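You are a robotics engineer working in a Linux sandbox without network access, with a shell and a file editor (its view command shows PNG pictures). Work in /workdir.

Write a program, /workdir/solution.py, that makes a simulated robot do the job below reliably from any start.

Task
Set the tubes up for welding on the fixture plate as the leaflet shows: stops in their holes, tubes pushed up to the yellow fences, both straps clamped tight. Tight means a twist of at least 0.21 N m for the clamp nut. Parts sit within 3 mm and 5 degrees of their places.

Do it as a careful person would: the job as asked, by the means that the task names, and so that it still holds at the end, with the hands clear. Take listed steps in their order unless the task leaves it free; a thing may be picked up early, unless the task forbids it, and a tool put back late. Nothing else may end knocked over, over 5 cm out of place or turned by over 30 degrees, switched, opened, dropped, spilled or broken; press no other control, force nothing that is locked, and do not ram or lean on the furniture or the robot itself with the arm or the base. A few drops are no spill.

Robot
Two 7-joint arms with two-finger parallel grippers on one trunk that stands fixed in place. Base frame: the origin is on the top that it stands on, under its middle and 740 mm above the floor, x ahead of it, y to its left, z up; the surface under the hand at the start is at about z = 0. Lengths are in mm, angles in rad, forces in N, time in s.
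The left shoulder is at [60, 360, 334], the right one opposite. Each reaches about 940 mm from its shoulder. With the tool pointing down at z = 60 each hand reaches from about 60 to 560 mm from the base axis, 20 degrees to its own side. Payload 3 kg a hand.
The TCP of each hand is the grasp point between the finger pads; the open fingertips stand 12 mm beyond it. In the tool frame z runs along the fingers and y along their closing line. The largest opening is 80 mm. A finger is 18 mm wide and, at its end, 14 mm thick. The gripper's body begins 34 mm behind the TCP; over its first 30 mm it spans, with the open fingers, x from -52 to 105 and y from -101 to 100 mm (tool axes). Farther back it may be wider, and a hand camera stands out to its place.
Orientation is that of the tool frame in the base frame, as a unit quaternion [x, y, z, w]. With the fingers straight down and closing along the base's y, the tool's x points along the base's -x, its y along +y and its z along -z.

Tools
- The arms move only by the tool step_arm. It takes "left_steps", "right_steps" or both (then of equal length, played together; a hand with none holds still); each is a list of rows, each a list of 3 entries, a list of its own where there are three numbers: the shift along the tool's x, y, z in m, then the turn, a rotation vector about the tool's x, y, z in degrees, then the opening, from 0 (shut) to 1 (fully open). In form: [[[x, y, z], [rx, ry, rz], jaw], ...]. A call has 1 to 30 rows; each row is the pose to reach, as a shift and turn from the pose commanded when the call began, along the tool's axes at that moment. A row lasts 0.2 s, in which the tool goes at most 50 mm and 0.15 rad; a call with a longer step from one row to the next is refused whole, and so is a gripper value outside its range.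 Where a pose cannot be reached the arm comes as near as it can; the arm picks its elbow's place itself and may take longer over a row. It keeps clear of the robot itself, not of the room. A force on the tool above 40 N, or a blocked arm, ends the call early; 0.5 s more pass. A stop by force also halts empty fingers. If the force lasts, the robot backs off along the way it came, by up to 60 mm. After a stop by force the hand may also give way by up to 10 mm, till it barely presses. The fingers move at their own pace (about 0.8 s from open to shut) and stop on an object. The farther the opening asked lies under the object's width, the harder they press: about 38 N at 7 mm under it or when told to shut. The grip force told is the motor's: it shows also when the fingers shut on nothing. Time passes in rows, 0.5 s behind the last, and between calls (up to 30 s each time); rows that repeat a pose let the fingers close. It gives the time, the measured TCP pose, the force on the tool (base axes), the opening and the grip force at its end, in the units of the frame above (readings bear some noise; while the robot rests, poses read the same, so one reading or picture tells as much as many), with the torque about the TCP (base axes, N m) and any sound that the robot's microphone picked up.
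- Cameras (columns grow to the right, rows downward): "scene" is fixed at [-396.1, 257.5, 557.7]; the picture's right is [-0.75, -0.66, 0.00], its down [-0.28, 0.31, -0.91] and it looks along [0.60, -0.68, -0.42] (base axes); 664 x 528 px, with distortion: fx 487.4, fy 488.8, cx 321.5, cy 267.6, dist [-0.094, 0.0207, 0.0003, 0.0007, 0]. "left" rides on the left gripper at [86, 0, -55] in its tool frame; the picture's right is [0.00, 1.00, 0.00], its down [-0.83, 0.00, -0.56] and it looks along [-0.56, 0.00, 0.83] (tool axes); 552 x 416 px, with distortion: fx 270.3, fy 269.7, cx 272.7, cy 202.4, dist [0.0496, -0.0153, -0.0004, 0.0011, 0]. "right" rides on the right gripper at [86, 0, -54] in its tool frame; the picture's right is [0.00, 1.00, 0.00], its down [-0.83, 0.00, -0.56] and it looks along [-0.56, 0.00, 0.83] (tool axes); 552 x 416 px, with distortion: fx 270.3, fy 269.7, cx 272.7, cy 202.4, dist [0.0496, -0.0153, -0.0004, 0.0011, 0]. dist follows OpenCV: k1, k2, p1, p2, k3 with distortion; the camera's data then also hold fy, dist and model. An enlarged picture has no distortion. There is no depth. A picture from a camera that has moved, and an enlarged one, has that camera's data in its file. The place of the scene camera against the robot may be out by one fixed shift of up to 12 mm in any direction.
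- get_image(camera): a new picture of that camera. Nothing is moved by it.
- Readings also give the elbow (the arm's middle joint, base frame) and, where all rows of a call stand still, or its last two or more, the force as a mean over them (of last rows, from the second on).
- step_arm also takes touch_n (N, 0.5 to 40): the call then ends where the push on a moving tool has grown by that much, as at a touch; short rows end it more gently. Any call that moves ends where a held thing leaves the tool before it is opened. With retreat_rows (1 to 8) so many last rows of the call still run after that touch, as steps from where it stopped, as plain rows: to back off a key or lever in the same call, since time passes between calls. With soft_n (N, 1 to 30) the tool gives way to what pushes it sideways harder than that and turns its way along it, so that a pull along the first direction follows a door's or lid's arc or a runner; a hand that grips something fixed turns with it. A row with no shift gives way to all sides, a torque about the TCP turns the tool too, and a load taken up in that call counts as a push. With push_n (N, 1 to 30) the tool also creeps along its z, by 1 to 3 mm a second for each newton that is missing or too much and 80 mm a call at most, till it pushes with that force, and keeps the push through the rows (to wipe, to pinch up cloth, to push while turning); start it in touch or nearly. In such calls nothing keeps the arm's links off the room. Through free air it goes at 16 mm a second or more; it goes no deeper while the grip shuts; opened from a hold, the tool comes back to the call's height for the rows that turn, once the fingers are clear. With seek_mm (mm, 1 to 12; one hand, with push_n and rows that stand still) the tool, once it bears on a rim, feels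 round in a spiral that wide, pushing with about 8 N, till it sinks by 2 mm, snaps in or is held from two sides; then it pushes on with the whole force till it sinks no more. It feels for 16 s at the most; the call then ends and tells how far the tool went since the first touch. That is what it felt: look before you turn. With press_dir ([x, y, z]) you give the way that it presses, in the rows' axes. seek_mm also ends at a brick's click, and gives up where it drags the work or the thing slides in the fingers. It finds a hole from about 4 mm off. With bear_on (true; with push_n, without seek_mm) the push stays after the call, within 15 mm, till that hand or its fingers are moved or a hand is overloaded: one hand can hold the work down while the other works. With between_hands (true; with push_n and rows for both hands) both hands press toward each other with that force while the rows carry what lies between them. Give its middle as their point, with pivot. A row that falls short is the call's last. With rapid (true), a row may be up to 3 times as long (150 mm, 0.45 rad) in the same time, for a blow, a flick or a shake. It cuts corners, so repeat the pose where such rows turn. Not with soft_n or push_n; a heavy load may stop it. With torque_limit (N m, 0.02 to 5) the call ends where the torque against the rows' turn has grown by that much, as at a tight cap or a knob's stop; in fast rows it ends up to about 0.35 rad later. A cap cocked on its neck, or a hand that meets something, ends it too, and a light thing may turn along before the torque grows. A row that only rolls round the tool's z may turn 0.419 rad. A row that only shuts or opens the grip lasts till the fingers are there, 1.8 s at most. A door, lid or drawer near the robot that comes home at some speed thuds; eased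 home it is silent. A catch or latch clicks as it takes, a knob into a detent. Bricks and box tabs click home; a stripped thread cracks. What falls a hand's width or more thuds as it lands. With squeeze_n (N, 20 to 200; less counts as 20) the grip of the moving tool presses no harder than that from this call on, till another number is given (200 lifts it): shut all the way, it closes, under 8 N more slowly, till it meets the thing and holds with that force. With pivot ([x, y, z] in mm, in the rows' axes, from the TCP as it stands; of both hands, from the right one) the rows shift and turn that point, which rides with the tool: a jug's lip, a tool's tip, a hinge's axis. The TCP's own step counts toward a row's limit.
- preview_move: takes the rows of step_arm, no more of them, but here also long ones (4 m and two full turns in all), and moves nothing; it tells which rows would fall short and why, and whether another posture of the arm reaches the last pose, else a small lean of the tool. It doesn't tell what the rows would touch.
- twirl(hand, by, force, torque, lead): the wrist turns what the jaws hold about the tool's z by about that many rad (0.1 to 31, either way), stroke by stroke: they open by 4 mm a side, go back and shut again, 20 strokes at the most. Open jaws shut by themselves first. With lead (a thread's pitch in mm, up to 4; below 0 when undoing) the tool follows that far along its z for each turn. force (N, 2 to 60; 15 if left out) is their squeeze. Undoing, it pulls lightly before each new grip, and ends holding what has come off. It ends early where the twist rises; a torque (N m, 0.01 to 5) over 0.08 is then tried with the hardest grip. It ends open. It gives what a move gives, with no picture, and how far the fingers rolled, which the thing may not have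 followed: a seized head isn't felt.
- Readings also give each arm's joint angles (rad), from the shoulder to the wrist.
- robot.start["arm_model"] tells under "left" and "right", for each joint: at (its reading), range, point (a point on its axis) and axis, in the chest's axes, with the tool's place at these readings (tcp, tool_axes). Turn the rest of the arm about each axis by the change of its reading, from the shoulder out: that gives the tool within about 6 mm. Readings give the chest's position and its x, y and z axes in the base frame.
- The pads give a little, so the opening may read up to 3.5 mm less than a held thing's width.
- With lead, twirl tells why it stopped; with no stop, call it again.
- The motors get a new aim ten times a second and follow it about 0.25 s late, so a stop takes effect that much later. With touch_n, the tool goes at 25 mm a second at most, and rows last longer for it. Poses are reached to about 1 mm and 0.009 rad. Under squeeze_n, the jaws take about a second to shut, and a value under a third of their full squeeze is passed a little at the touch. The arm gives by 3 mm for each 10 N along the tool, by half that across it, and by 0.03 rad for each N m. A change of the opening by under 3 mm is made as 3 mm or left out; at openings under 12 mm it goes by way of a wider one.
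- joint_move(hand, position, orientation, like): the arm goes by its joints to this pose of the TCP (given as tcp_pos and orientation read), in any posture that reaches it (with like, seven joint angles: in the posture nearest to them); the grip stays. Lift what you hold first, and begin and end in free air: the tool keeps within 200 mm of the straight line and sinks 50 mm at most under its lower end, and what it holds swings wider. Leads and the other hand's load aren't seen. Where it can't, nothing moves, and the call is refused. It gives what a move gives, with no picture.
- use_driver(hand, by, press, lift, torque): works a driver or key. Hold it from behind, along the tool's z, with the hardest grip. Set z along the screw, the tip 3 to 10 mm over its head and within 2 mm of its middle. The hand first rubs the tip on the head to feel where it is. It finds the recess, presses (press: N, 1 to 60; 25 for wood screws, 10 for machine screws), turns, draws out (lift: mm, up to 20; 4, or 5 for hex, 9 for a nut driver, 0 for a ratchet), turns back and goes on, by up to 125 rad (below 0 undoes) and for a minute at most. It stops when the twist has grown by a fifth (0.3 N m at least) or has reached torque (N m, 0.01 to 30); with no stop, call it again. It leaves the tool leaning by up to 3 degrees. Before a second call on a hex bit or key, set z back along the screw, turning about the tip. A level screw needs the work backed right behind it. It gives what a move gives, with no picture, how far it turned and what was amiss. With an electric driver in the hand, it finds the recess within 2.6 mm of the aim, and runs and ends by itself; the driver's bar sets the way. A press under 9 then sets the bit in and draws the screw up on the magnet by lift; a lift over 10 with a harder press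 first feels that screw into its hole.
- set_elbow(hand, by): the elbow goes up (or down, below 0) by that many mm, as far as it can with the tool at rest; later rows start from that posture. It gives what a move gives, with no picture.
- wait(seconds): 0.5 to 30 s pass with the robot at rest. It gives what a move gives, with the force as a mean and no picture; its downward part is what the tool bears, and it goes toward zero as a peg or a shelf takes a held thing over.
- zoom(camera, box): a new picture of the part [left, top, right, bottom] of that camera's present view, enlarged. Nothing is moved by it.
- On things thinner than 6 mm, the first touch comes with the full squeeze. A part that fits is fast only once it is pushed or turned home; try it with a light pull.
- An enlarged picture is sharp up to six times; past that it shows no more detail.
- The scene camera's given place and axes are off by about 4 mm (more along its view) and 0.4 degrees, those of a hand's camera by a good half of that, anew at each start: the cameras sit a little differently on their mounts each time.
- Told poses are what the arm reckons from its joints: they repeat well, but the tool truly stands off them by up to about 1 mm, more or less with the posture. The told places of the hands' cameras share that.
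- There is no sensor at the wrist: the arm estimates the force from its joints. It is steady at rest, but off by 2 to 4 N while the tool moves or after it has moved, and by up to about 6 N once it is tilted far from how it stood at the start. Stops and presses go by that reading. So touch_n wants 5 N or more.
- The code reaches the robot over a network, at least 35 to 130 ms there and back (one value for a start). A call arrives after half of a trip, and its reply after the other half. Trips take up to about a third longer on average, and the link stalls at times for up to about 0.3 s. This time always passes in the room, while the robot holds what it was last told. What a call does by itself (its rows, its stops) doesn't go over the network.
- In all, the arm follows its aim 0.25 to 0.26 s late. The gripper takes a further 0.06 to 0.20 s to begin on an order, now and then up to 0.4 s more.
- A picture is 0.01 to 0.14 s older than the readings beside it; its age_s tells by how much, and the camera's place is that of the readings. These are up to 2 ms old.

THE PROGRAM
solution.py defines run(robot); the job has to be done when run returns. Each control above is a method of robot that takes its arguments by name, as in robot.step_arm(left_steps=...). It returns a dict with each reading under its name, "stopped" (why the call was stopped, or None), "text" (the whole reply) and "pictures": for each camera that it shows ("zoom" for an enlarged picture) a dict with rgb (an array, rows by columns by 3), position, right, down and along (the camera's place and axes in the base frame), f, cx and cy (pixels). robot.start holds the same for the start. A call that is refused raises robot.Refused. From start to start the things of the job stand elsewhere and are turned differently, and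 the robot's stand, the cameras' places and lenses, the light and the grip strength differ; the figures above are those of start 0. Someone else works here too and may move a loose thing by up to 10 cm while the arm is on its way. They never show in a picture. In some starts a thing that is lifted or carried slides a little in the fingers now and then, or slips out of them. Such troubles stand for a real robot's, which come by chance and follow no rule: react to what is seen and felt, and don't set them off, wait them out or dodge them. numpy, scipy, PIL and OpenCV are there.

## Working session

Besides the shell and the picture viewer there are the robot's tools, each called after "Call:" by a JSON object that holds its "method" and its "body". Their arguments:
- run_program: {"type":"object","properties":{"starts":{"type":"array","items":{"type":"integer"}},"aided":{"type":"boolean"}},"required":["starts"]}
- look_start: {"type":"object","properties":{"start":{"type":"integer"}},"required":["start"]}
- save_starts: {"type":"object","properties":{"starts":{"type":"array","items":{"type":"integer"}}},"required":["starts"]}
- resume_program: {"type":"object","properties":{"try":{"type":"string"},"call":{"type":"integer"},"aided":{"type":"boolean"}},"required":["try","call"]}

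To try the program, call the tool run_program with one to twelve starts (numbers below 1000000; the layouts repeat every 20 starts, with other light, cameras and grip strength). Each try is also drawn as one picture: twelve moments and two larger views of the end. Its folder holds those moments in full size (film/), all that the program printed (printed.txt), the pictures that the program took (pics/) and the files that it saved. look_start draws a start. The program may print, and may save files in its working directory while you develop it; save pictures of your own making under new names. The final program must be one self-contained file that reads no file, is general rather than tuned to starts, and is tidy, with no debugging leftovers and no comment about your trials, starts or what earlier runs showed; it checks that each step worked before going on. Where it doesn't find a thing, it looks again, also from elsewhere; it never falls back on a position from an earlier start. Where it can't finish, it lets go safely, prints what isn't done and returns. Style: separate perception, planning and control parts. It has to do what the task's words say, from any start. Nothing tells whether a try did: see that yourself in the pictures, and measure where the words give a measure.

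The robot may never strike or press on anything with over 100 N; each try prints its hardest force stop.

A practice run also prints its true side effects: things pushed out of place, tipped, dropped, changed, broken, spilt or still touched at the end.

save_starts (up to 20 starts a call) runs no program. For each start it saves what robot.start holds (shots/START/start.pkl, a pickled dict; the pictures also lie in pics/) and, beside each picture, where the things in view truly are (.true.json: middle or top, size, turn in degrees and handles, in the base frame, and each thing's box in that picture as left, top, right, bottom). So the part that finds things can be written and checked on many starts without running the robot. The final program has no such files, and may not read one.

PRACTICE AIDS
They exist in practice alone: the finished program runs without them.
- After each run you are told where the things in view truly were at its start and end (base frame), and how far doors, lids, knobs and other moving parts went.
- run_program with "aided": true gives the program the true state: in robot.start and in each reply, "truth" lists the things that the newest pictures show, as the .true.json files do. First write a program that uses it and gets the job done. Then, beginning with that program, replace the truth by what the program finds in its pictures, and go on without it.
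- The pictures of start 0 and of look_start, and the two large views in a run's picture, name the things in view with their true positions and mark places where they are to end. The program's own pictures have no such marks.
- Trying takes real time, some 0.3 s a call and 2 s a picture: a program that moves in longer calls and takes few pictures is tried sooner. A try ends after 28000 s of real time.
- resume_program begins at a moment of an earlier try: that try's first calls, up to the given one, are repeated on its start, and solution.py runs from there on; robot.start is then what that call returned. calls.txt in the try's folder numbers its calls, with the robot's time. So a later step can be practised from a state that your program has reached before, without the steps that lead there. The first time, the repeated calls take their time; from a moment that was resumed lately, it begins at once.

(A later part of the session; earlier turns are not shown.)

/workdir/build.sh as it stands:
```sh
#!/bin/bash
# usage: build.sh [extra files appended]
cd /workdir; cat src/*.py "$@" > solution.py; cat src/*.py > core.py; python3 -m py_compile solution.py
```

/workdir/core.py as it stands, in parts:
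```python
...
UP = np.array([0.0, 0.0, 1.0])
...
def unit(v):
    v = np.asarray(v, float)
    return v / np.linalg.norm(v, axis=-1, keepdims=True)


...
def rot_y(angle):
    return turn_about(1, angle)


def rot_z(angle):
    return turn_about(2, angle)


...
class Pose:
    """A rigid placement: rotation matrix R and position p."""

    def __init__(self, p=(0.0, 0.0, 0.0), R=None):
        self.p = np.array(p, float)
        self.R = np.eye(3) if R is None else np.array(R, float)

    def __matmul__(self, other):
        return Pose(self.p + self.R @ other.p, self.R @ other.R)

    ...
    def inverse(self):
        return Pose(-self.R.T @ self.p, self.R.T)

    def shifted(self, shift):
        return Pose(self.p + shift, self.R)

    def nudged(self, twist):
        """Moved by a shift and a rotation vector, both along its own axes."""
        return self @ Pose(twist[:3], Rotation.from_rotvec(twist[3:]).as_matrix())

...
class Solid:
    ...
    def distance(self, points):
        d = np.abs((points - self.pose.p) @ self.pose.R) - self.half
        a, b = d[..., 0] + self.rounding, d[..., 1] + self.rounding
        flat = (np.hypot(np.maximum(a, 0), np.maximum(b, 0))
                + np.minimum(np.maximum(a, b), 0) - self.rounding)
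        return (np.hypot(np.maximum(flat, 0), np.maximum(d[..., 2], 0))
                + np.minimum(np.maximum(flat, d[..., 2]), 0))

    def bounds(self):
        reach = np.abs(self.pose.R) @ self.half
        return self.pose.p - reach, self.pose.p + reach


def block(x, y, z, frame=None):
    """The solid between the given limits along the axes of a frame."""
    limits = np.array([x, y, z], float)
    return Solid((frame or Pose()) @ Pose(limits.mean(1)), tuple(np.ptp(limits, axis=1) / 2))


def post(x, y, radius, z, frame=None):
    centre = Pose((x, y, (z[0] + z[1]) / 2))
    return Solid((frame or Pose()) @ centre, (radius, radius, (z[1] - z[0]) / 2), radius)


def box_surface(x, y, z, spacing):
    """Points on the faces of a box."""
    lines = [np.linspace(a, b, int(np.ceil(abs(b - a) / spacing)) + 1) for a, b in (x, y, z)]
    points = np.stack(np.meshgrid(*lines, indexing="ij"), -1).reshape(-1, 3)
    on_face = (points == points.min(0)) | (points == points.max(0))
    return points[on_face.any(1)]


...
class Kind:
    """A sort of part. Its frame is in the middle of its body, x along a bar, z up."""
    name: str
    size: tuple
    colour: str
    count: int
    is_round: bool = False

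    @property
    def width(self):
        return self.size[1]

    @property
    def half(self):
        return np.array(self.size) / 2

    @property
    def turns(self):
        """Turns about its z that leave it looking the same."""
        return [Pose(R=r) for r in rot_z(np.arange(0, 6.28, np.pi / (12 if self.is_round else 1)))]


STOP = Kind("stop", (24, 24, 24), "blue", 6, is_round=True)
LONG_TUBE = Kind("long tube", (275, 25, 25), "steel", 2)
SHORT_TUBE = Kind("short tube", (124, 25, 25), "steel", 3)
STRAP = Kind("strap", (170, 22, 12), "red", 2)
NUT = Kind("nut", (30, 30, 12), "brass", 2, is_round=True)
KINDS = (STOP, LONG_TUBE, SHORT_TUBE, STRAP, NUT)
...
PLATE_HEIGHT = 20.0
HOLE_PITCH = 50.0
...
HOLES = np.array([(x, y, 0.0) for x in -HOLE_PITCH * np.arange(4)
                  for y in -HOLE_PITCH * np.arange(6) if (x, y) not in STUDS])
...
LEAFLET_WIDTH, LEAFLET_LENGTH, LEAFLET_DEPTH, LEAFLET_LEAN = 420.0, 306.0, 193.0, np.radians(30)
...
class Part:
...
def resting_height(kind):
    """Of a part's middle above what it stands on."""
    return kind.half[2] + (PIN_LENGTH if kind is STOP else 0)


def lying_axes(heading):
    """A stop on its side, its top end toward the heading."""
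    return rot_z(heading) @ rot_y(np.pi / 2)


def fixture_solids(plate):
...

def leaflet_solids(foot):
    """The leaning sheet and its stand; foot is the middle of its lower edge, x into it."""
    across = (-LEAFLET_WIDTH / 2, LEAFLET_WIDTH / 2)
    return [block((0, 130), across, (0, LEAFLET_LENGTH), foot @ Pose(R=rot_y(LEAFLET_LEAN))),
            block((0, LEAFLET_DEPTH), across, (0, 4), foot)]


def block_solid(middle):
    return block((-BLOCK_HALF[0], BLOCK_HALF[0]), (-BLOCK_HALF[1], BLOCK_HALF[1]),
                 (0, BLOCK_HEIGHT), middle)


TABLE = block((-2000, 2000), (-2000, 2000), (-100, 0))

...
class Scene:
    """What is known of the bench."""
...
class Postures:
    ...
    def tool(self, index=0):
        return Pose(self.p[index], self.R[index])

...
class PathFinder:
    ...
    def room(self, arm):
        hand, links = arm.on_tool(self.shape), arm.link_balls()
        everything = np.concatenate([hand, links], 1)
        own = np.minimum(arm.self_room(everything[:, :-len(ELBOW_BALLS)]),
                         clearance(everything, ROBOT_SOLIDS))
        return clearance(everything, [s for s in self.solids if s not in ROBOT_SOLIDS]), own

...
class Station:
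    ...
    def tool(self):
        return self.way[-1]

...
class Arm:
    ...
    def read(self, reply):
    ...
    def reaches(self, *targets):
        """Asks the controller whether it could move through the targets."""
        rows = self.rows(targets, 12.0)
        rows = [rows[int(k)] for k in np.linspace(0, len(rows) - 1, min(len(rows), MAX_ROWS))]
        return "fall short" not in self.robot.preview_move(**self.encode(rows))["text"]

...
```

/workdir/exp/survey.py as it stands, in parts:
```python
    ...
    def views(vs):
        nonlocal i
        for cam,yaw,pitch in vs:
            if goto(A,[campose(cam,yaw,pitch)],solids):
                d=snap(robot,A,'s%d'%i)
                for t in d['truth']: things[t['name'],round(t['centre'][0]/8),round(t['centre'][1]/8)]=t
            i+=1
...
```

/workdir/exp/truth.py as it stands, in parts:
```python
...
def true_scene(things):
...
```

```bash
cd /workdir
cat > src/30_views.py <<'E'


# ======================================================================================
# Perception: pictures and the outlines in them
# ======================================================================================

FINGER_HULLS = [box_surface((-11, 11), (-1.5, 16), (-8, 14), 30),
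                np.vstack([box_surface((-11, 11), (4, 16), (-6, 10), 30),
                           box_surface((-13, 13), (8, 30), (-36, -20), 30)])]


def log_chroma(rgb):
    level = np.log(rgb + 4.0)
    return np.stack([level[..., 0] - level[..., 1], level[..., 2] - level[..., 1]], -1)


def wood_chroma(picture):
    """The bench's colour under the present light, against which other colours are told."""
    chroma = log_chroma(cv2.GaussianBlur(picture["rgb"].astype(np.float32), (0, 0), 1.5))
    chroma = chroma.reshape(-1, 2)
    warmth = chroma[:, 0] - chroma[:, 1]
    middle = np.median(chroma[warmth > np.percentile(warmth, 70)], 0)
    for _ in range(5):
        middle = np.median(chroma[np.linalg.norm(chroma - middle, axis=1) < 0.12], 0)
    return middle


def ramp(value, low, high):
    return np.clip((value - low) / (high - low), 0, 1).astype(np.float32)


class View:
    """A picture of the hand camera, with the camera's pose and maps of its colours."""

    def __init__(self, picture, tool, opening, wood, mount):
        axes = np.c_[picture["right"], picture["down"], picture["along"]]
        self.told = Pose(picture["position"], Rotation.from_matrix(axes).as_matrix())
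        self.tool, self.camera = tool, self.told.nudged(mount)
        self.focal = np.array([picture["f"], picture.get("fy", picture["f"])])
        self.centre = np.array([picture["cx"], picture["cy"]])
        self.distortion = np.array(picture.get("dist", np.zeros(5)), float)
        self.rgb = cv2.GaussianBlur(picture["rgb"].astype(np.float32), (0, 0), 0.8)
        red, blue = np.moveaxis(log_chroma(self.rgb) - wood, -1, 0)
        self.colours = {
            "blue": ramp(blue - red, 0.75, 1.05),
            "red": ramp(red, 0.3, 0.5),
            "brass": ramp(-blue, 0.14, 0.28) * ramp(-abs(red), -0.35, -0.25),
            "steel": ramp(blue - red, 0.2, 0.34) * ramp(red - blue, -0.9, -0.7),
            "wood": ramp(-abs(blue + 0.03), -0.2, -0.13) * ramp(-abs(red), -0.16, -0.09)}
        self.open = self.beside_fingers(opening)

    def beside_fingers(self, opening):
        mask = np.zeros(self.rgb.shape[:2], np.uint8)
        mask[2:-2, 2:-2] = 1
        for hull, side in itertools.product(FINGER_HULLS, (1, -1)):
            corners = self.project(self.tool((hull + (0, opening / 2, 0)) * (1, side, 1)))
            cv2.fillConvexPoly(mask, cv2.convexHull(corners.round().astype(np.int32)), 0)
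        return mask.astype(np.float32)

    @property
    def eye(self):
        return self.camera.p

    def project(self, points):
        local = (points - self.eye) @ self.camera.R
        xy = local[..., :2] / np.maximum(local[..., 2:], 0.05 * np.abs(local).sum(-1)[..., None])
        x, y = np.moveaxis(np.clip(xy, -1.3, 1.3), -1, 0)
        k1, k2, p1, p2, _ = self.distortion
        r2 = x * x + y * y
        bend = np.stack([2 * p1 * x * y + p2 * (r2 + 2 * x * x),
                         2 * p2 * x * y + p1 * (r2 + 2 * y * y)], -1)
        return (xy * (1 + k1 * r2 + k2 * r2 * r2)[..., None] + bend) * self.focal + self.centre

    def rays(self, pixels):
        """Directions through the pixels, in the camera's own axes."""
        xy = ((np.asarray(pixels, float) - self.centre) / self.focal).reshape(-1, 1, 2)
        xy = cv2.undistortPoints(xy, np.eye(3), self.distortion).reshape(-1, 2)
        return np.c_[xy, np.ones(len(xy))]

    def sample(self, points, *images):
        """The images' values at a two-dimensional array of points; zero outside the picture."""
        pixels = self.project(points).astype(np.float32)
        return [cv2.remap(image, pixels, None, cv2.INTER_LINEAR) for image in images]

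    def pixel_size(self, points):
        return np.linalg.norm(points - self.eye, axis=-1) / self.focal[0]

    def sees(self, points, solids, margin=0.0):
        """Which points are in the picture, with neither fingers nor solids before them."""
        seen = self.sample(points[None], self.open)[0][0] > 0.99
        if seen.any():
            seen[seen] = ~pierced(points[seen], unit(self.eye - points[seen]), solids,
                                  np.linalg.norm(self.eye - points[seen], axis=1), margin)
        return seen


def on_level(camera, rays, z):
    """Where the rays of a camera meet the level z."""
    rays = rays @ camera.R.T
    return camera.p + rays * ((z - camera.p[2]) / rays[:, 2:])


def pierced(starts, directions, solids, lengths, margin=0.0):
    """Which of the rays run through one of the solids."""
    hit = np.zeros(len(starts), bool)
    for solid in solids:
        half = np.array(solid.half) + margin
        start, way = (starts - solid.pose.p) @ solid.pose.R, directions @ solid.pose.R + 1e-9
        a, b = (-half - start) / way, (half - start) / way
        enter = np.maximum(np.minimum(a, b).max(1), 4 * margin + 0.5)
        leave = np.minimum(np.maximum(a, b).min(1), lengths)
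        if solid.rounding:
            flat = (way[:, :2] ** 2).sum(1)
            nearest = np.clip(-(start[:, :2] * way[:, :2]).sum(1) / flat, enter, leave)
            miss = np.linalg.norm(start[:, :2] + nearest[:, None] * way[:, :2], axis=1)
            leave = np.where(miss < half[0], leave, -1)
        hit |= enter < leave
    return hit


@dataclass
class Edges:
    """Points on edges, with the direction across each edge as the eye sees it."""
    points: np.ndarray
    across: np.ndarray       # away from the thing
    outer: np.ndarray        # whether the background lies beyond the edge

    def __getitem__(self, chosen):
        return Edges(self.points[chosen], self.across[chosen], self.outer[chosen])

    @staticmethod
    def joined(pieces):
        return Edges(*(np.concatenate([getattr(piece, name) for piece in pieces])
                       for name in ("points", "across", "outer")))


def edge_piece(frame, eye, points, along, away, outer, rounding=0.0):
    """Edge points given in a frame, from the direction along the edge and one away from it."""
    across = unit(np.cross(along, points - frame.inverse()(eye)))
    across = across * np.sign((across * away).sum(-1, keepdims=True) + 1e-9)
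    return Edges(frame(points + rounding * across), across @ frame.R.T,
                 np.broadcast_to(outer, len(points)))


def circle(count):
    angles = np.arange(count) * 2 * np.pi / count
    return np.c_[np.cos(angles), np.sin(angles), np.zeros(count)]


def cylinder_edges(solid, eye):
    radius, _, half = solid.half
    local, radial, pieces = solid.pose.inverse()(eye), circle(28), []
    side_seen = radial @ local > radius
    for end in (1, -1):
        end_seen = end * local[2] > half
        piece = edge_piece(solid.pose, eye, radius * radial + end * half * UP, np.cross(UP, radial),
                           radial + end * UP, True)
        pieces.append(piece[side_seen != end_seen])
    if np.hypot(*local[:2]) > radius:
        spread = np.arccos(radius / np.hypot(*local[:2]))
        for angle in np.arctan2(local[1], local[0]) + np.array([spread, -spread]):
            away = rot_z(angle)[:, 0]
            line = radius * away + np.outer(np.arange(1.5 - half, half - 1, 3), UP)
            pieces.append(edge_piece(solid.pose, eye, line, UP, away, True))
    return Edges.joined(pieces)


def bar_edges(solid, eye, rounding):
    """The outline of a bar whose long edges are rounded, and the ends of its top."""
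    half, local, axes, pieces = np.array(solid.half), solid.pose.inverse()(eye), np.eye(3), []
    for k, a, b in itertools.product(range(3), (1, -1), (1, -1)):
        i, j = (k + 1) % 3, (k + 2) % 3
        faces_seen = int(a * local[i] > half[i]) + int(b * local[j] > half[j])
        is_top_end = k == 1 and a == 1
        if faces_seen == 1 or (faces_seen == 2 and is_top_end):
            away = a * axes[i] + b * axes[j]
            bend, count = (rounding, int(half[0] / 3)) if k == 0 else (0.0, 7 if k == 1 else 3)
            line = away * (half - bend) + np.outer(
                np.linspace(-1, 1, count) * (half[k] - rounding - 1.5), axes[k])
            pieces.append(edge_piece(solid.pose, eye, line, axes[k],
                                     away if faces_seen == 1 else b * axes[j], faces_seen == 1, bend))
    return Edges.joined(pieces)


def bore_edges(frame, eye, radius, count=16):
    """The rim of a hole round the frame's origin."""
    radial = circle(count)
    return edge_piece(frame, eye, radius * radial, np.cross(UP, radial), -radial, False)


def part_edges(part, eye):
    kind, solids = part.kind, part.solids
    if kind is STOP:
        pieces = []
        for solid, other in (solids, solids[::-1]):
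            piece = cylinder_edges(solid, eye)
            beyond = piece.points + 1.5 * piece.across
            way = unit(eye - beyond)
            pieces.append(piece[~pierced(beyond - 60 * way, way, [other], 120)])
        return Edges.joined(pieces)
    pieces = [cylinder_edges(solids[0], eye) if kind.is_round
              else bar_edges(solids[0], eye, kind.rounding)]
    if kind.bore:
        pieces.append(bore_edges(part.pose @ Pose(kind.half[2] * UP), eye, kind.bore / 2))
    return Edges.joined(pieces)


def find_edges(view, edges, colour, reach):
    """How far across from each expected edge the picture has one, and whether it has one."""
    pixel = view.pixel_size(edges.points)
    count = int(np.clip(2 * reach / np.median(pixel), 5, 60))
    steps = np.arange(-count - 4, count + 5) / 2
    line = edges.points[:, None] + (pixel[:, None] * steps)[..., None] * edges.across[:, None]
    rgb, inside, free = view.sample(line, view.rgb, view.colours[colour or "steel"], view.open)
    slope = np.linalg.norm(rgb[:, 5:-3] - rgb[:, 3:-5], axis=-1) / (rgb[:, 4:-4].mean(-1) + 25)
    fitting = (free[:, :-8] > 0.99) & (free[:, 8:] > 0.99)
    if colour:
        ends = 1 - (0.6 if colour == "steel" else 0.9) * inside[:, 8:] * edges.outer[:, None]
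        fitting = fitting * inside[:, :-8] * ends
    peak = np.zeros(slope.shape, bool)
    peak[:, 1:-1] = (slope[:, 1:-1] >= slope[:, :-2]) & (slope[:, 1:-1] >= slope[:, 2:])
    strength = np.minimum(slope, 0.35) * fitting * peak
    best = (strength * np.exp(-(steps[4:-4] * 2 / count) ** 2)).argmax(1).clip(1, 2 * count - 1)
    rows = np.arange(len(best))
    before, at, after = (slope[rows, best + d] for d in (-1, 0, 1))
    between_samples = np.clip((before - after) / (2 * (before - 2 * at + after) - 1e-9), -0.5, 0.5)
    return (best - count + between_samples) / 2 * pixel, strength[rows, best] > 0.025


@dataclass
class Fit:
    part: Part
    match: float             # the share of the outline in view that the pictures bear out
    seen: float              # the share of the outline that is in view, in the best picture
    spread: np.ndarray       # standard deviations of its shifts and turns


def fit_part(part, views, solids, freedom, reach, axes=None):
    """Moves a part till its outline matches the views.

    freedom holds standard deviations for shifts and turns along the axes given.
    """
    axes, freedom = np.eye(3) if axes is None else axes, np.array(freedom, float)
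    pose, moved = part.pose, np.zeros(6)
    solids = [s for s in solids if s.distance(pose.p) < 350]
    for share in (1, 1, 0.6, 0.35, 0.2, 0):
        rows, gaps, found, sizes, outer, seen = [], [], [], [], [], 0.0
        for view in views:
            edges = part_edges(Part(part.kind, pose), view.eye)
            pixel = view.pixel_size(edges.points)[:, None]
            visible = view.sees(edges.points + 2 * pixel * edges.across + 0.5 * UP, solids)
            visible &= view.sees(edges.points - 2 * pixel * edges.across, [])
            seen = max(seen, visible[edges.outer].mean())
            if visible.sum() >= 4:
                edges = edges[visible]
                gap, is_there = find_edges(view, edges, part.kind.colour, reach * share)
                rows.append(np.c_[edges.across @ axes,
                                  np.cross(edges.points - pose.p, edges.across) @ axes])
                gaps, found = gaps + [gap], found + [is_there]
                sizes, outer = sizes + [pixel[visible, 0]], outer + [edges.outer]
        if not rows:
            return Fit(part, 0.0, seen, freedom)
        rows, gaps, found, sizes, outer = map(np.concatenate, (rows, gaps, found, sizes, outer))
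        noise, step = 0.25 + 0.6 * sizes, np.zeros(6)
        for width in (noise + reach * share, noise + 0.4 * reach * share, noise + 0.2 * reach * share):
            weight = found / noise ** 2 / (1 + ((gaps - rows @ step) / width) ** 2) ** 2 / 4
            stiffness = rows.T @ (weight[:, None] * rows) + np.diag(1 / freedom ** 2)
            step = np.linalg.solve(stiffness, rows.T @ (weight * gaps) - moved / freedom ** 2)
        moved += step
        pose = Pose(pose.p + axes @ step[:3],
                    Rotation.from_rotvec(axes @ step[3:]).as_matrix() @ pose.R)
    close = found & (np.abs(gaps - rows @ step) < 2.2 * noise)
    return Fit(Part(part.kind, pose, part.seat), close[outer].mean() if outer.any() else 0.0, seen,
               np.sqrt(np.diag(np.linalg.inv(stiffness))))
E
cat > src/35_survey.py <<'E'


# ======================================================================================
# Perception: the plate, the bench and the parts on it
# ======================================================================================

HOLE_RADIUS = 8.0
BLOCK_HOLES = np.array([(x, y, 0.0) for x in (-25, 25) for y in (-50, 0, 50)])
CELL = 2.0
MAP_X, MAP_Y = np.arange(-100, 900, CELL), np.arange(-1250, 450, CELL)
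TALLEST = 280.0          # that a thing on the bench is taken to be
ON_A_LEVEL = (20, 20, 1e-3, 1e-4, 1e-4, 0.3)


def dark_spots(view):
    """Where the picture has holes, at the level of the plate."""
    grey = view.rgb.mean(2)
    dark = (grey < 0.6 * cv2.medianBlur(grey.astype(np.uint8), 31)) & (view.open > 0)
    _, _, stats, centres = cv2.connectedComponentsWithStats(dark.astype(np.uint8))
    places = on_level(view.camera, view.rays(centres), PLATE_HEIGHT)
    width, height, area = (stats[:, 2:] * view.pixel_size(places)[:, None] ** np.array([1, 1, 2])).T
    return places[(area > 80) & (area < 480) & (np.maximum(width, height) < 30)]


def match_holes(spots, pattern, least):
    """The pose at which most holes of a pattern lie on spots, or None."""
    best, most = None, least - 1
    apart = np.linalg.norm(spots[:, None] - spots[None], axis=-1)
    for i, j in zip(*np.nonzero(np.abs(apart - HOLE_PITCH) < 4)):
        turn = rot_z(np.arctan2(*(spots[j] - spots[i])[1::-1]))
        turned = pattern @ turn.T
        holes = spots[i] - turned[:, None] + turned[None]
        gaps = np.linalg.norm(holes[:, :, None] - spots, axis=-1)
        counts = (gaps.min(2) < 8).sum(1)
        if counts.max() > most:
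            most, gaps = counts.max(), gaps[counts.argmax()]
            near = gaps.min(1) < 8
            best = rigid_fit(pattern[near], spots[gaps.argmin(1)[near]])
    return best


def rigid_fit(model, measured):
    """The level pose that brings model points closest to measured ones."""
    a, b = model - model.mean(0), measured - measured.mean(0)
    turn = rot_z(np.arctan2(np.cross(a, b)[:, 2].sum(), (a * b)[:, :2].sum()))
    return Pose(measured.mean(0) - turn @ model.mean(0), turn)


def find_plate(views):
    for view in views:
        plate = match_holes(dark_spots(view), HOLES, 19)
        if plate is not None:
            return plate
    return None


def find_block(views, plate):
    for view in views:
        spots = dark_spots(view)
        middle = match_holes(spots[fixture_solids(plate)[0].distance(spots) > 15], BLOCK_HOLES, 6)
        if middle is not None:
            return block_solid(Pose(middle.p * (1, 1, 0), middle.R))
    return None


def measure_holes(view, plate, solids, reach):
    """The plate's holes that the view shows clearly: their places on it and in the room."""
    known, measured = [], []
    for hole in HOLES:
        frame = plate @ Pose(hole)
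        if not view.sees(frame(circle(8) * (HOLE_RADIUS + 2) + UP), solids).all():
            continue
        for search in (reach, reach / 2, 1.0):
            edges = bore_edges(frame, view.eye, HOLE_RADIUS, 24)
            gaps, found = find_edges(view, edges, None, search)
            radial = unit(edges.points - frame.p)
            rows = np.c_[edges.across[:, :2], (edges.across * radial).sum(1)]
            answer = np.linalg.lstsq(rows[found], gaps[found], rcond=None)[0]
            frame = frame.shifted((*answer[:2], 0))
        scatter = np.std(rows @ answer - gaps) / view.pixel_size(frame.p)
        if found.sum() > 21 and abs(answer[2]) < 1.0 and scatter < 0.45:
            known.append(hole)
            measured.append(frame.p)
    return np.reshape(known, (-1, 3)), np.reshape(measured, (-1, 3))


def calibrate(views, plate):
    """Fits the camera's mount and the plate's pose to the holes seen from several sides."""
    sights = []
    for view in views:
        known, measured = measure_holes(view, plate, fixture_solids(plate), 5.0)
        if len(known) >= 4:
            sights.append((view, known, view.rays(view.project(measured))))

    def errors(x):
        placed = plate.shifted(x[6:9]) @ Pose(R=rot_z(x[9]))
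        out = [x[:3] / 2.5, x[3:6] / 0.005, x[8:9] / 0.5]
        for view, known, rays in sights:
            gaps = (on_level(view.told.nudged(x[:6]), rays, placed.p[2]) - placed(known))[:, :2]
            noise = 0.15 + view.eye[2] / 1500
            out += [gaps.mean(0) / noise, (gaps - gaps.mean(0)).ravel() / noise]
        return np.concatenate(out)

    x = least_squares(errors, np.zeros(10), x_scale=[1, 1, 1, .005, .005, .005, 1, 1, 1, .005]).x
    return x[:6], plate.shifted(x[6:9]) @ Pose(R=rot_z(x[9])), len(sights)


def map_points(z):
    return np.stack(np.broadcast_arrays(MAP_X[:, None], MAP_Y[None], float(z)), -1)


def cell_place(column, row):
    return np.array([MAP_X[0] + CELL * row, MAP_Y[0] + CELL * column, 0.0])


def colour_maps(views, z, *colours):
    """Maps of the level z: where any view shows each colour, and where any view reaches."""
    points = map_points(z)
    layers = [view.sample(points, *(view.colours[c] * view.open for c in colours), view.open)
              for view in views]
    return list(np.max(layers, axis=0) > 0.5)


def footprint(solids, z, margin):
    """The map of where the solids come within the margin at the level z."""
    points, covered = map_points(z), np.zeros((len(MAP_X), len(MAP_Y)), bool)
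    for solid in solids:
        low, high = solid.bounds()
        near = np.ix_((MAP_X > low[0] - margin) & (MAP_X < high[0] + margin),
                      (MAP_Y > low[1] - margin) & (MAP_Y < high[1] + margin))
        covered[near] |= solid.distance(points[near]) < margin
    return covered


def blobs(mask, thinnest):
    """The patches of a map that are at least that thick, each as its points."""
    size = int(thinnest / CELL) | 1
    disc = cv2.getStructuringElement(cv2.MORPH_ELLIPSE, (size, size))
    count, labels = cv2.connectedComponents(cv2.morphologyEx(mask.astype(np.uint8),
                                                             cv2.MORPH_OPEN, disc))
    points = map_points(0)
    return [points[labels == k] for k in range(1, count)]


def rectangle(points):
    """The level frame of the smallest rectangle round points, x along it, and its size."""
    centre, size, degrees = cv2.minAreaRect(points[:, :2].astype(np.float32))
    turn = rot_z(np.radians(degrees + (0 if size[0] >= size[1] else 90)))
    return Pose((*centre, 0), turn), max(size) + CELL, min(size) + CELL


def find_bench(views):
    """The limits in x and y of the bench top that has been seen."""
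    top = np.vstack([b for b in blobs(colour_maps(views, 0, "wood")[0], 14) if len(b) > 2500])
    return tuple(tuple(np.sort(top[:, k])[[60, -60]]) for k in (0, 1))


def wall_solids(bench):
    (_, back), (right, _) = bench
    return [block((-2000, 2000), (right - 500, right), (0, 2000)),
            block((back, back + 500), (-2000, 2000), (0, 2000))]


def on_bench(bench, margin):
    (near, back), (right, left) = bench
    return np.outer((MAP_X > near + margin) & (MAP_X < back - margin),
                    (MAP_Y > right + margin) & (MAP_Y < left - margin))


def covered_patches(views, bench, known, thinnest):
    """Patches of the bench top that something unknown hides in all views."""
    wood, reached = colour_maps(views, 0, "wood")
    return blobs(reached & ~wood & on_bench(bench, 6) & ~footprint(known, 5, 8), thinnest)


def find_leaflets(views, bench, known):
    """Leaflets show as wide patches with a straight front edge of bright paper."""
    solids = []
    for patch in covered_patches(views, bench, known, 70):
        ys = np.unique(patch[:, 1])
        front = np.array([patch[patch[:, 1] == y, 0].min() for y in ys]) - CELL / 2
        straight = front < np.percentile(front, 25) + 25
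        for tolerance in (8, 3, 3):
            line = np.polyfit(ys[straight], front[straight], 1)
            straight = np.abs(np.polyval(line, ys) - front) < tolerance
            if straight.sum() < 25:
                break
        else:
            low, high = ys[straight].min() - 22, ys[straight].max() + 22
            foot = Pose((np.polyval(line, (low + high) / 2), (low + high) / 2, 0),
                        rot_z(-np.arctan(line[0])))
            if looks_like_paper(views, foot, high - low):
                solids += leaflet_solids(foot, high - low)
    return solids


def looks_like_paper(views, foot, width):
    sheet = foot @ Pose(R=rot_y(LEAFLET_LEAN))
    points = sheet(box_surface((0, 0), (-width / 2, width / 2), (5, 100), 8))[None]
    bright = []
    for view in views:
        rgb, neutral, free = view.sample(points, view.rgb, view.colours["steel"], view.open)
        level = np.median(view.rgb[view.colours["wood"] > 0.9])
        bright += list(((rgb.mean(-1) > level) & (neutral > 0.5))[free > 0.99])
    return len(bright) > 0 and np.mean(bright) > 0.3


def find_clutter(views, bench, known):
    """Boxes round whatever else stands on the bench, as high as its outlines allow."""
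    solids = []
    for patch in covered_patches(views, bench, known, 16):
        frame, length, width = rectangle(patch)
        left, height = np.ones(len(patch), bool), 0.0
        while height < TALLEST and left.mean() > (0.6 if length < 70 else 0.05):
            height += 4 if length < 70 else 12
            left = np.max([view.sample(patch[None, :30000] + height * UP,
                                       view.colours["wood"] * view.open)[0][0]
                           for view in views], axis=0) < 0.5
        solids.append(block((-length / 2 - 3, length / 2 + 3), (-width / 2 - 3, width / 2 + 3),
                            (0, height), frame))
    return solids


def guesses(kind, patch, floor):
    """Poses at which a part might make that patch of its colour."""
    frame, length, width = rectangle(patch)
    if width > 2.6 * kind.width or length < 0.55 * kind.size[0]:
        return []
    spare = (length - kind.size[0]) / 2
    shifts = (0,) if abs(spare) < 6 or (kind is STOP and spare < 10) else (-spare, spare)
    places = [frame((shift, 0, floor)) for shift in shifts]
    poses = [Pose(p + resting_height(kind) * UP, frame.R) for p in places]
    if kind is STOP:
        for p, heading in itertools.product(places, frame.yaw + np.pi / 2 * np.arange(4)):
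            axes = lying_axes(heading)
            poses.append(Pose(p + kind.half[0] * UP + 3 * axes[:, 2], axes))
    return poses


def overlap(a, b):
    """Whether two parts would take up the same room."""
    return min(solid.distance(b.pose(np.outer(np.linspace(-0.8, 0.8, 15), (b.kind.half[0], 0, 0))))
               .min() for solid in a.solids) < 0.3 * b.kind.half[2]


def settle(part, views, solids, reach=7.0):
    """Fits a part that rests on a level."""
    near = sorted(views, key=lambda v: -unit(v.eye - part.pose.p)[2] - 2 * v.sees(
        part.pose.p[None] + 30 * UP, solids)[0])
    return fit_part(part, near[:3], solids, ON_A_LEVEL, reach)


def has_ends(fit):
    """Whether the pictures fix the part in both level directions."""
    return fit.spread[:2].max() < 1.5


def find_parts(views, scene):
    """The loose parts that the views show, on the bench or on the plate."""
    seated = [part for part in scene.parts if part.seat is not None]
    fixed = scene.furniture + [s for part in seated for s in part.solids]
    plate_top = footprint(fixture_solids(scene.plate)[:1], 10, 0.1)
    fits = []
    for kind, floor in itertools.product(KINDS, (0.0, PLATE_HEIGHT)):
        if floor and kind.colour == "steel":
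            continue
        z = floor + (17 if kind is STOP else kind.size[2] - 1)
        colour, wood, _ = colour_maps(views, z, kind.colour, "wood")
        mask = colour & ~wood & on_bench(scene.bench, 2) & (plate_top == bool(floor))
        mask &= ~footprint(fixed + ROBOT_BASES, floor + 8, 4)
        if kind is NUT:
            mask = cv2.morphologyEx(mask.astype(np.uint8), cv2.MORPH_CLOSE, np.ones((7, 7))) > 0
        for patch in blobs(mask, 13):
            fits += [settle(Part(kind, pose), views, fixed) for pose in guesses(kind, patch, floor)]
    found = []
    for fit in sorted(fits, key=lambda f: -f.match - f.part.kind.size[0] / 1000):
        if fit.match > 0.55 and fit.seen > 0.4 and has_ends(fit) and not any(
                overlap(part, fit.part) or overlap(fit.part, part) for part in found + seated):
            found.append(fit.part)
    return found
E
python3 - <<'E'
p='/workdir/src/20_things.py'; s=open(p).read()
s=s.replace('''    is_round: bool = False
''','''    is_round: bool = False
    rounding: float = 0.0    # of a bar's long edges
    bore: float = 0.0
''')
s=s.replace('"steel", 2)','"steel", 2, rounding=2.5)').replace('"steel", 3)','"steel", 3, rounding=2.5)').replace('"red", 2)','"red", 2, bore=9.5)').replace('"brass", 2, is_round=True)','"brass", 2, is_round=True, bore=8.0)')
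s=s.replace('def leaflet_solids(foot):','def leaflet_solids(foot, width=LEAFLET_WIDTH):').replace('across = (-LEAFLET_WIDTH / 2, LEAFLET_WIDTH / 2)','across = (-width / 2, width / 2)')
s=s.replace('''TABLE = block(''','''ROBOT_BASES = [s for y in (-360, 360) for s in (
    post(60, y, 76, (0, 330)), block((-100, 65), (y - 98, y + 98), (0, 140)))] + [
    post(0, 0, 45, (0, 1500)), block((-60, 60), (-100, 100), (0, 100))]
TABLE = block(''')
open(p,'w').write(s)
E
./build.sh
cat > /tmp/tp.py <<'E'
import sys,pickle,time,glob; sys.path.insert(0,'/workdir')
from core import *
exec(open('/workdir/exp/truth.py').read())
np.set_printoptions(precision=1,suppress=True,linewidth=170)
def load_views(fs,mount=np.zeros(6)):
    ps=[pickle.load(open(f,'rb')) for f in fs]; w=wood_chroma(ps[0])
    return [View(p,Pose(p['tool_p'],p['tool_R']),p['opening'],w,mount) for p in ps]
def draw(v,parts=(),solids=(),k=2):
    im=cv2.resize(v.rgb[:,:,::-1].clip(0,255).astype(np.uint8),None,fx=k,fy=k,interpolation=cv2.INTER_CUBIC)
    m=cv2.resize(v.open,None,fx=k,fy=k); im[(m>0.2)&(m<0.8)]=(255,0,255)
    def dots(P,c):
        for u in (v.project(P)+0.5)*k-0.5:
            if 0<=u[0]<im.shape[1]-1 and 0<=u[1]<im.shape[0]-1: im[int(u[1]+.5),int(u[0]+.5)]=c
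    for p in parts: dots(part_edges(p,v.eye).points,(0,255,0))
    for s in solids:
        h=np.minimum(s.half,2000)
        for kx in range(3):
            for a,b in itertools.product((1,-1),(1,-1)):
                P=np.zeros((200,3)); P[:,kx]=np.linspace(-1,1,200); P[:,(kx+1)%3]=a; P[:,(kx+2)%3]=b; dots(s.pose(P*h),(0,255,255))
    return im
def survey(s):
    t0=time.time(); V=load_views(sorted(glob.glob(f'/workdir/data/{s}/s?.pkl'))); th=pickle.load(open(f'/workdir/data/{s}/things.pkl','rb')); T=true_scene(th)
    plate=find_plate(V); mount,plate,n=calibrate(V,plate)
    for v in V: v.camera=v.told.nudged(mount)
    sc=Scene(plate); sc.bench=find_bench(V); blk=find_block(V,plate)
    sc.furniture=fixture_solids(plate)+wall_solids(sc.bench)+[blk]
    lf=find_leaflets(V,sc.bench,sc.furniture+ROBOT_BASES); sc.furniture+=lf; t1=time.time()
    sc.parts=find_parts(V,sc); t2=time.time()
    sc.clutter=find_clutter(V,sc.bench,sc.solids()[1:]+ROBOT_BASES)
    tl=[x for x in T.furniture if abs(x.half[2]-153)<1]
    print(s,'t %.0f %.0f %.0f'%(t1-t0,t2-t1,time.time()-t2),'plate',plate.p-T.plate.p,'wall %.0f back %.0f'%(sc.bench[1][0]-T.bench[1][0],sc.bench[0][1]-T.bench[0][1]),'blk',(blk.pose.p-T.furniture[10].pose.p)[:2],
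      'leaf',[((x.pose.p-min(tl,key=lambda y:np.linalg.norm(y.pose.p-x.pose.p)).pose.p)[:2].round().tolist(),int(x.half[1]*2)) for x in lf[::2]])
    errs=[]; used=set()
    for t in T.parts:
        c=[p for p in sc.parts if p.kind is t.kind and np.linalg.norm(p.pose.p-t.pose.p)<9]
        if not c: print('   MISSING',t); continue
        used.add(c[0]); errs.append(np.linalg.norm(c[0].pose.p-t.pose.p))
        if t.kind is STOP and c[0].pose.R[:,2]@t.pose.R[:,2]<0.97: print('   AXIS',t,c[0].pose.R[:,2])
    for p in sc.parts:
        if p not in used: print('   EXTRA',p,p.pose.p[2])
    print('   err max %.1f'%max(errs),'clutter',[(*c.pose.p[:2].round().astype(int).tolist(),*(np.array(c.half)*2).astype(int).tolist()) for c in sc.clutter if c.pose.p[1]<plate.p[1]+300])
    return V,sc
if __name__=='__main__':
    for s in sys.argv[1:]:
        V,sc=survey(s)
    cv2.imwrite('/workdir/v/t.png',np.vstack([np.hstack([draw(V[i],sc.parts,sc.furniture+sc.clutter+ROBOT_BASES) for i in r]) for r in ((0,2),(3,5))]))
E
export OMP_NUM_THREADS=1 OPENBLAS_NUM_THREADS=1; python3 /tmp/tp.py 14
```

```text
14 t 1 7 1 plate [0.9 0.3 0.1] wall 6 back -4 blk [1.  2.8] leaf [([-3.0, -111.0], 192)]
   MISSING the short tube at (490, -837)
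   EXTRA the short tube at (570, -611) 12.50000012340203
   err max 2.6 clutter [(642, -464, 424, 200, 288), (637, -617, 122, 82, 288), (608, -558, 24, 23, 12)]
```

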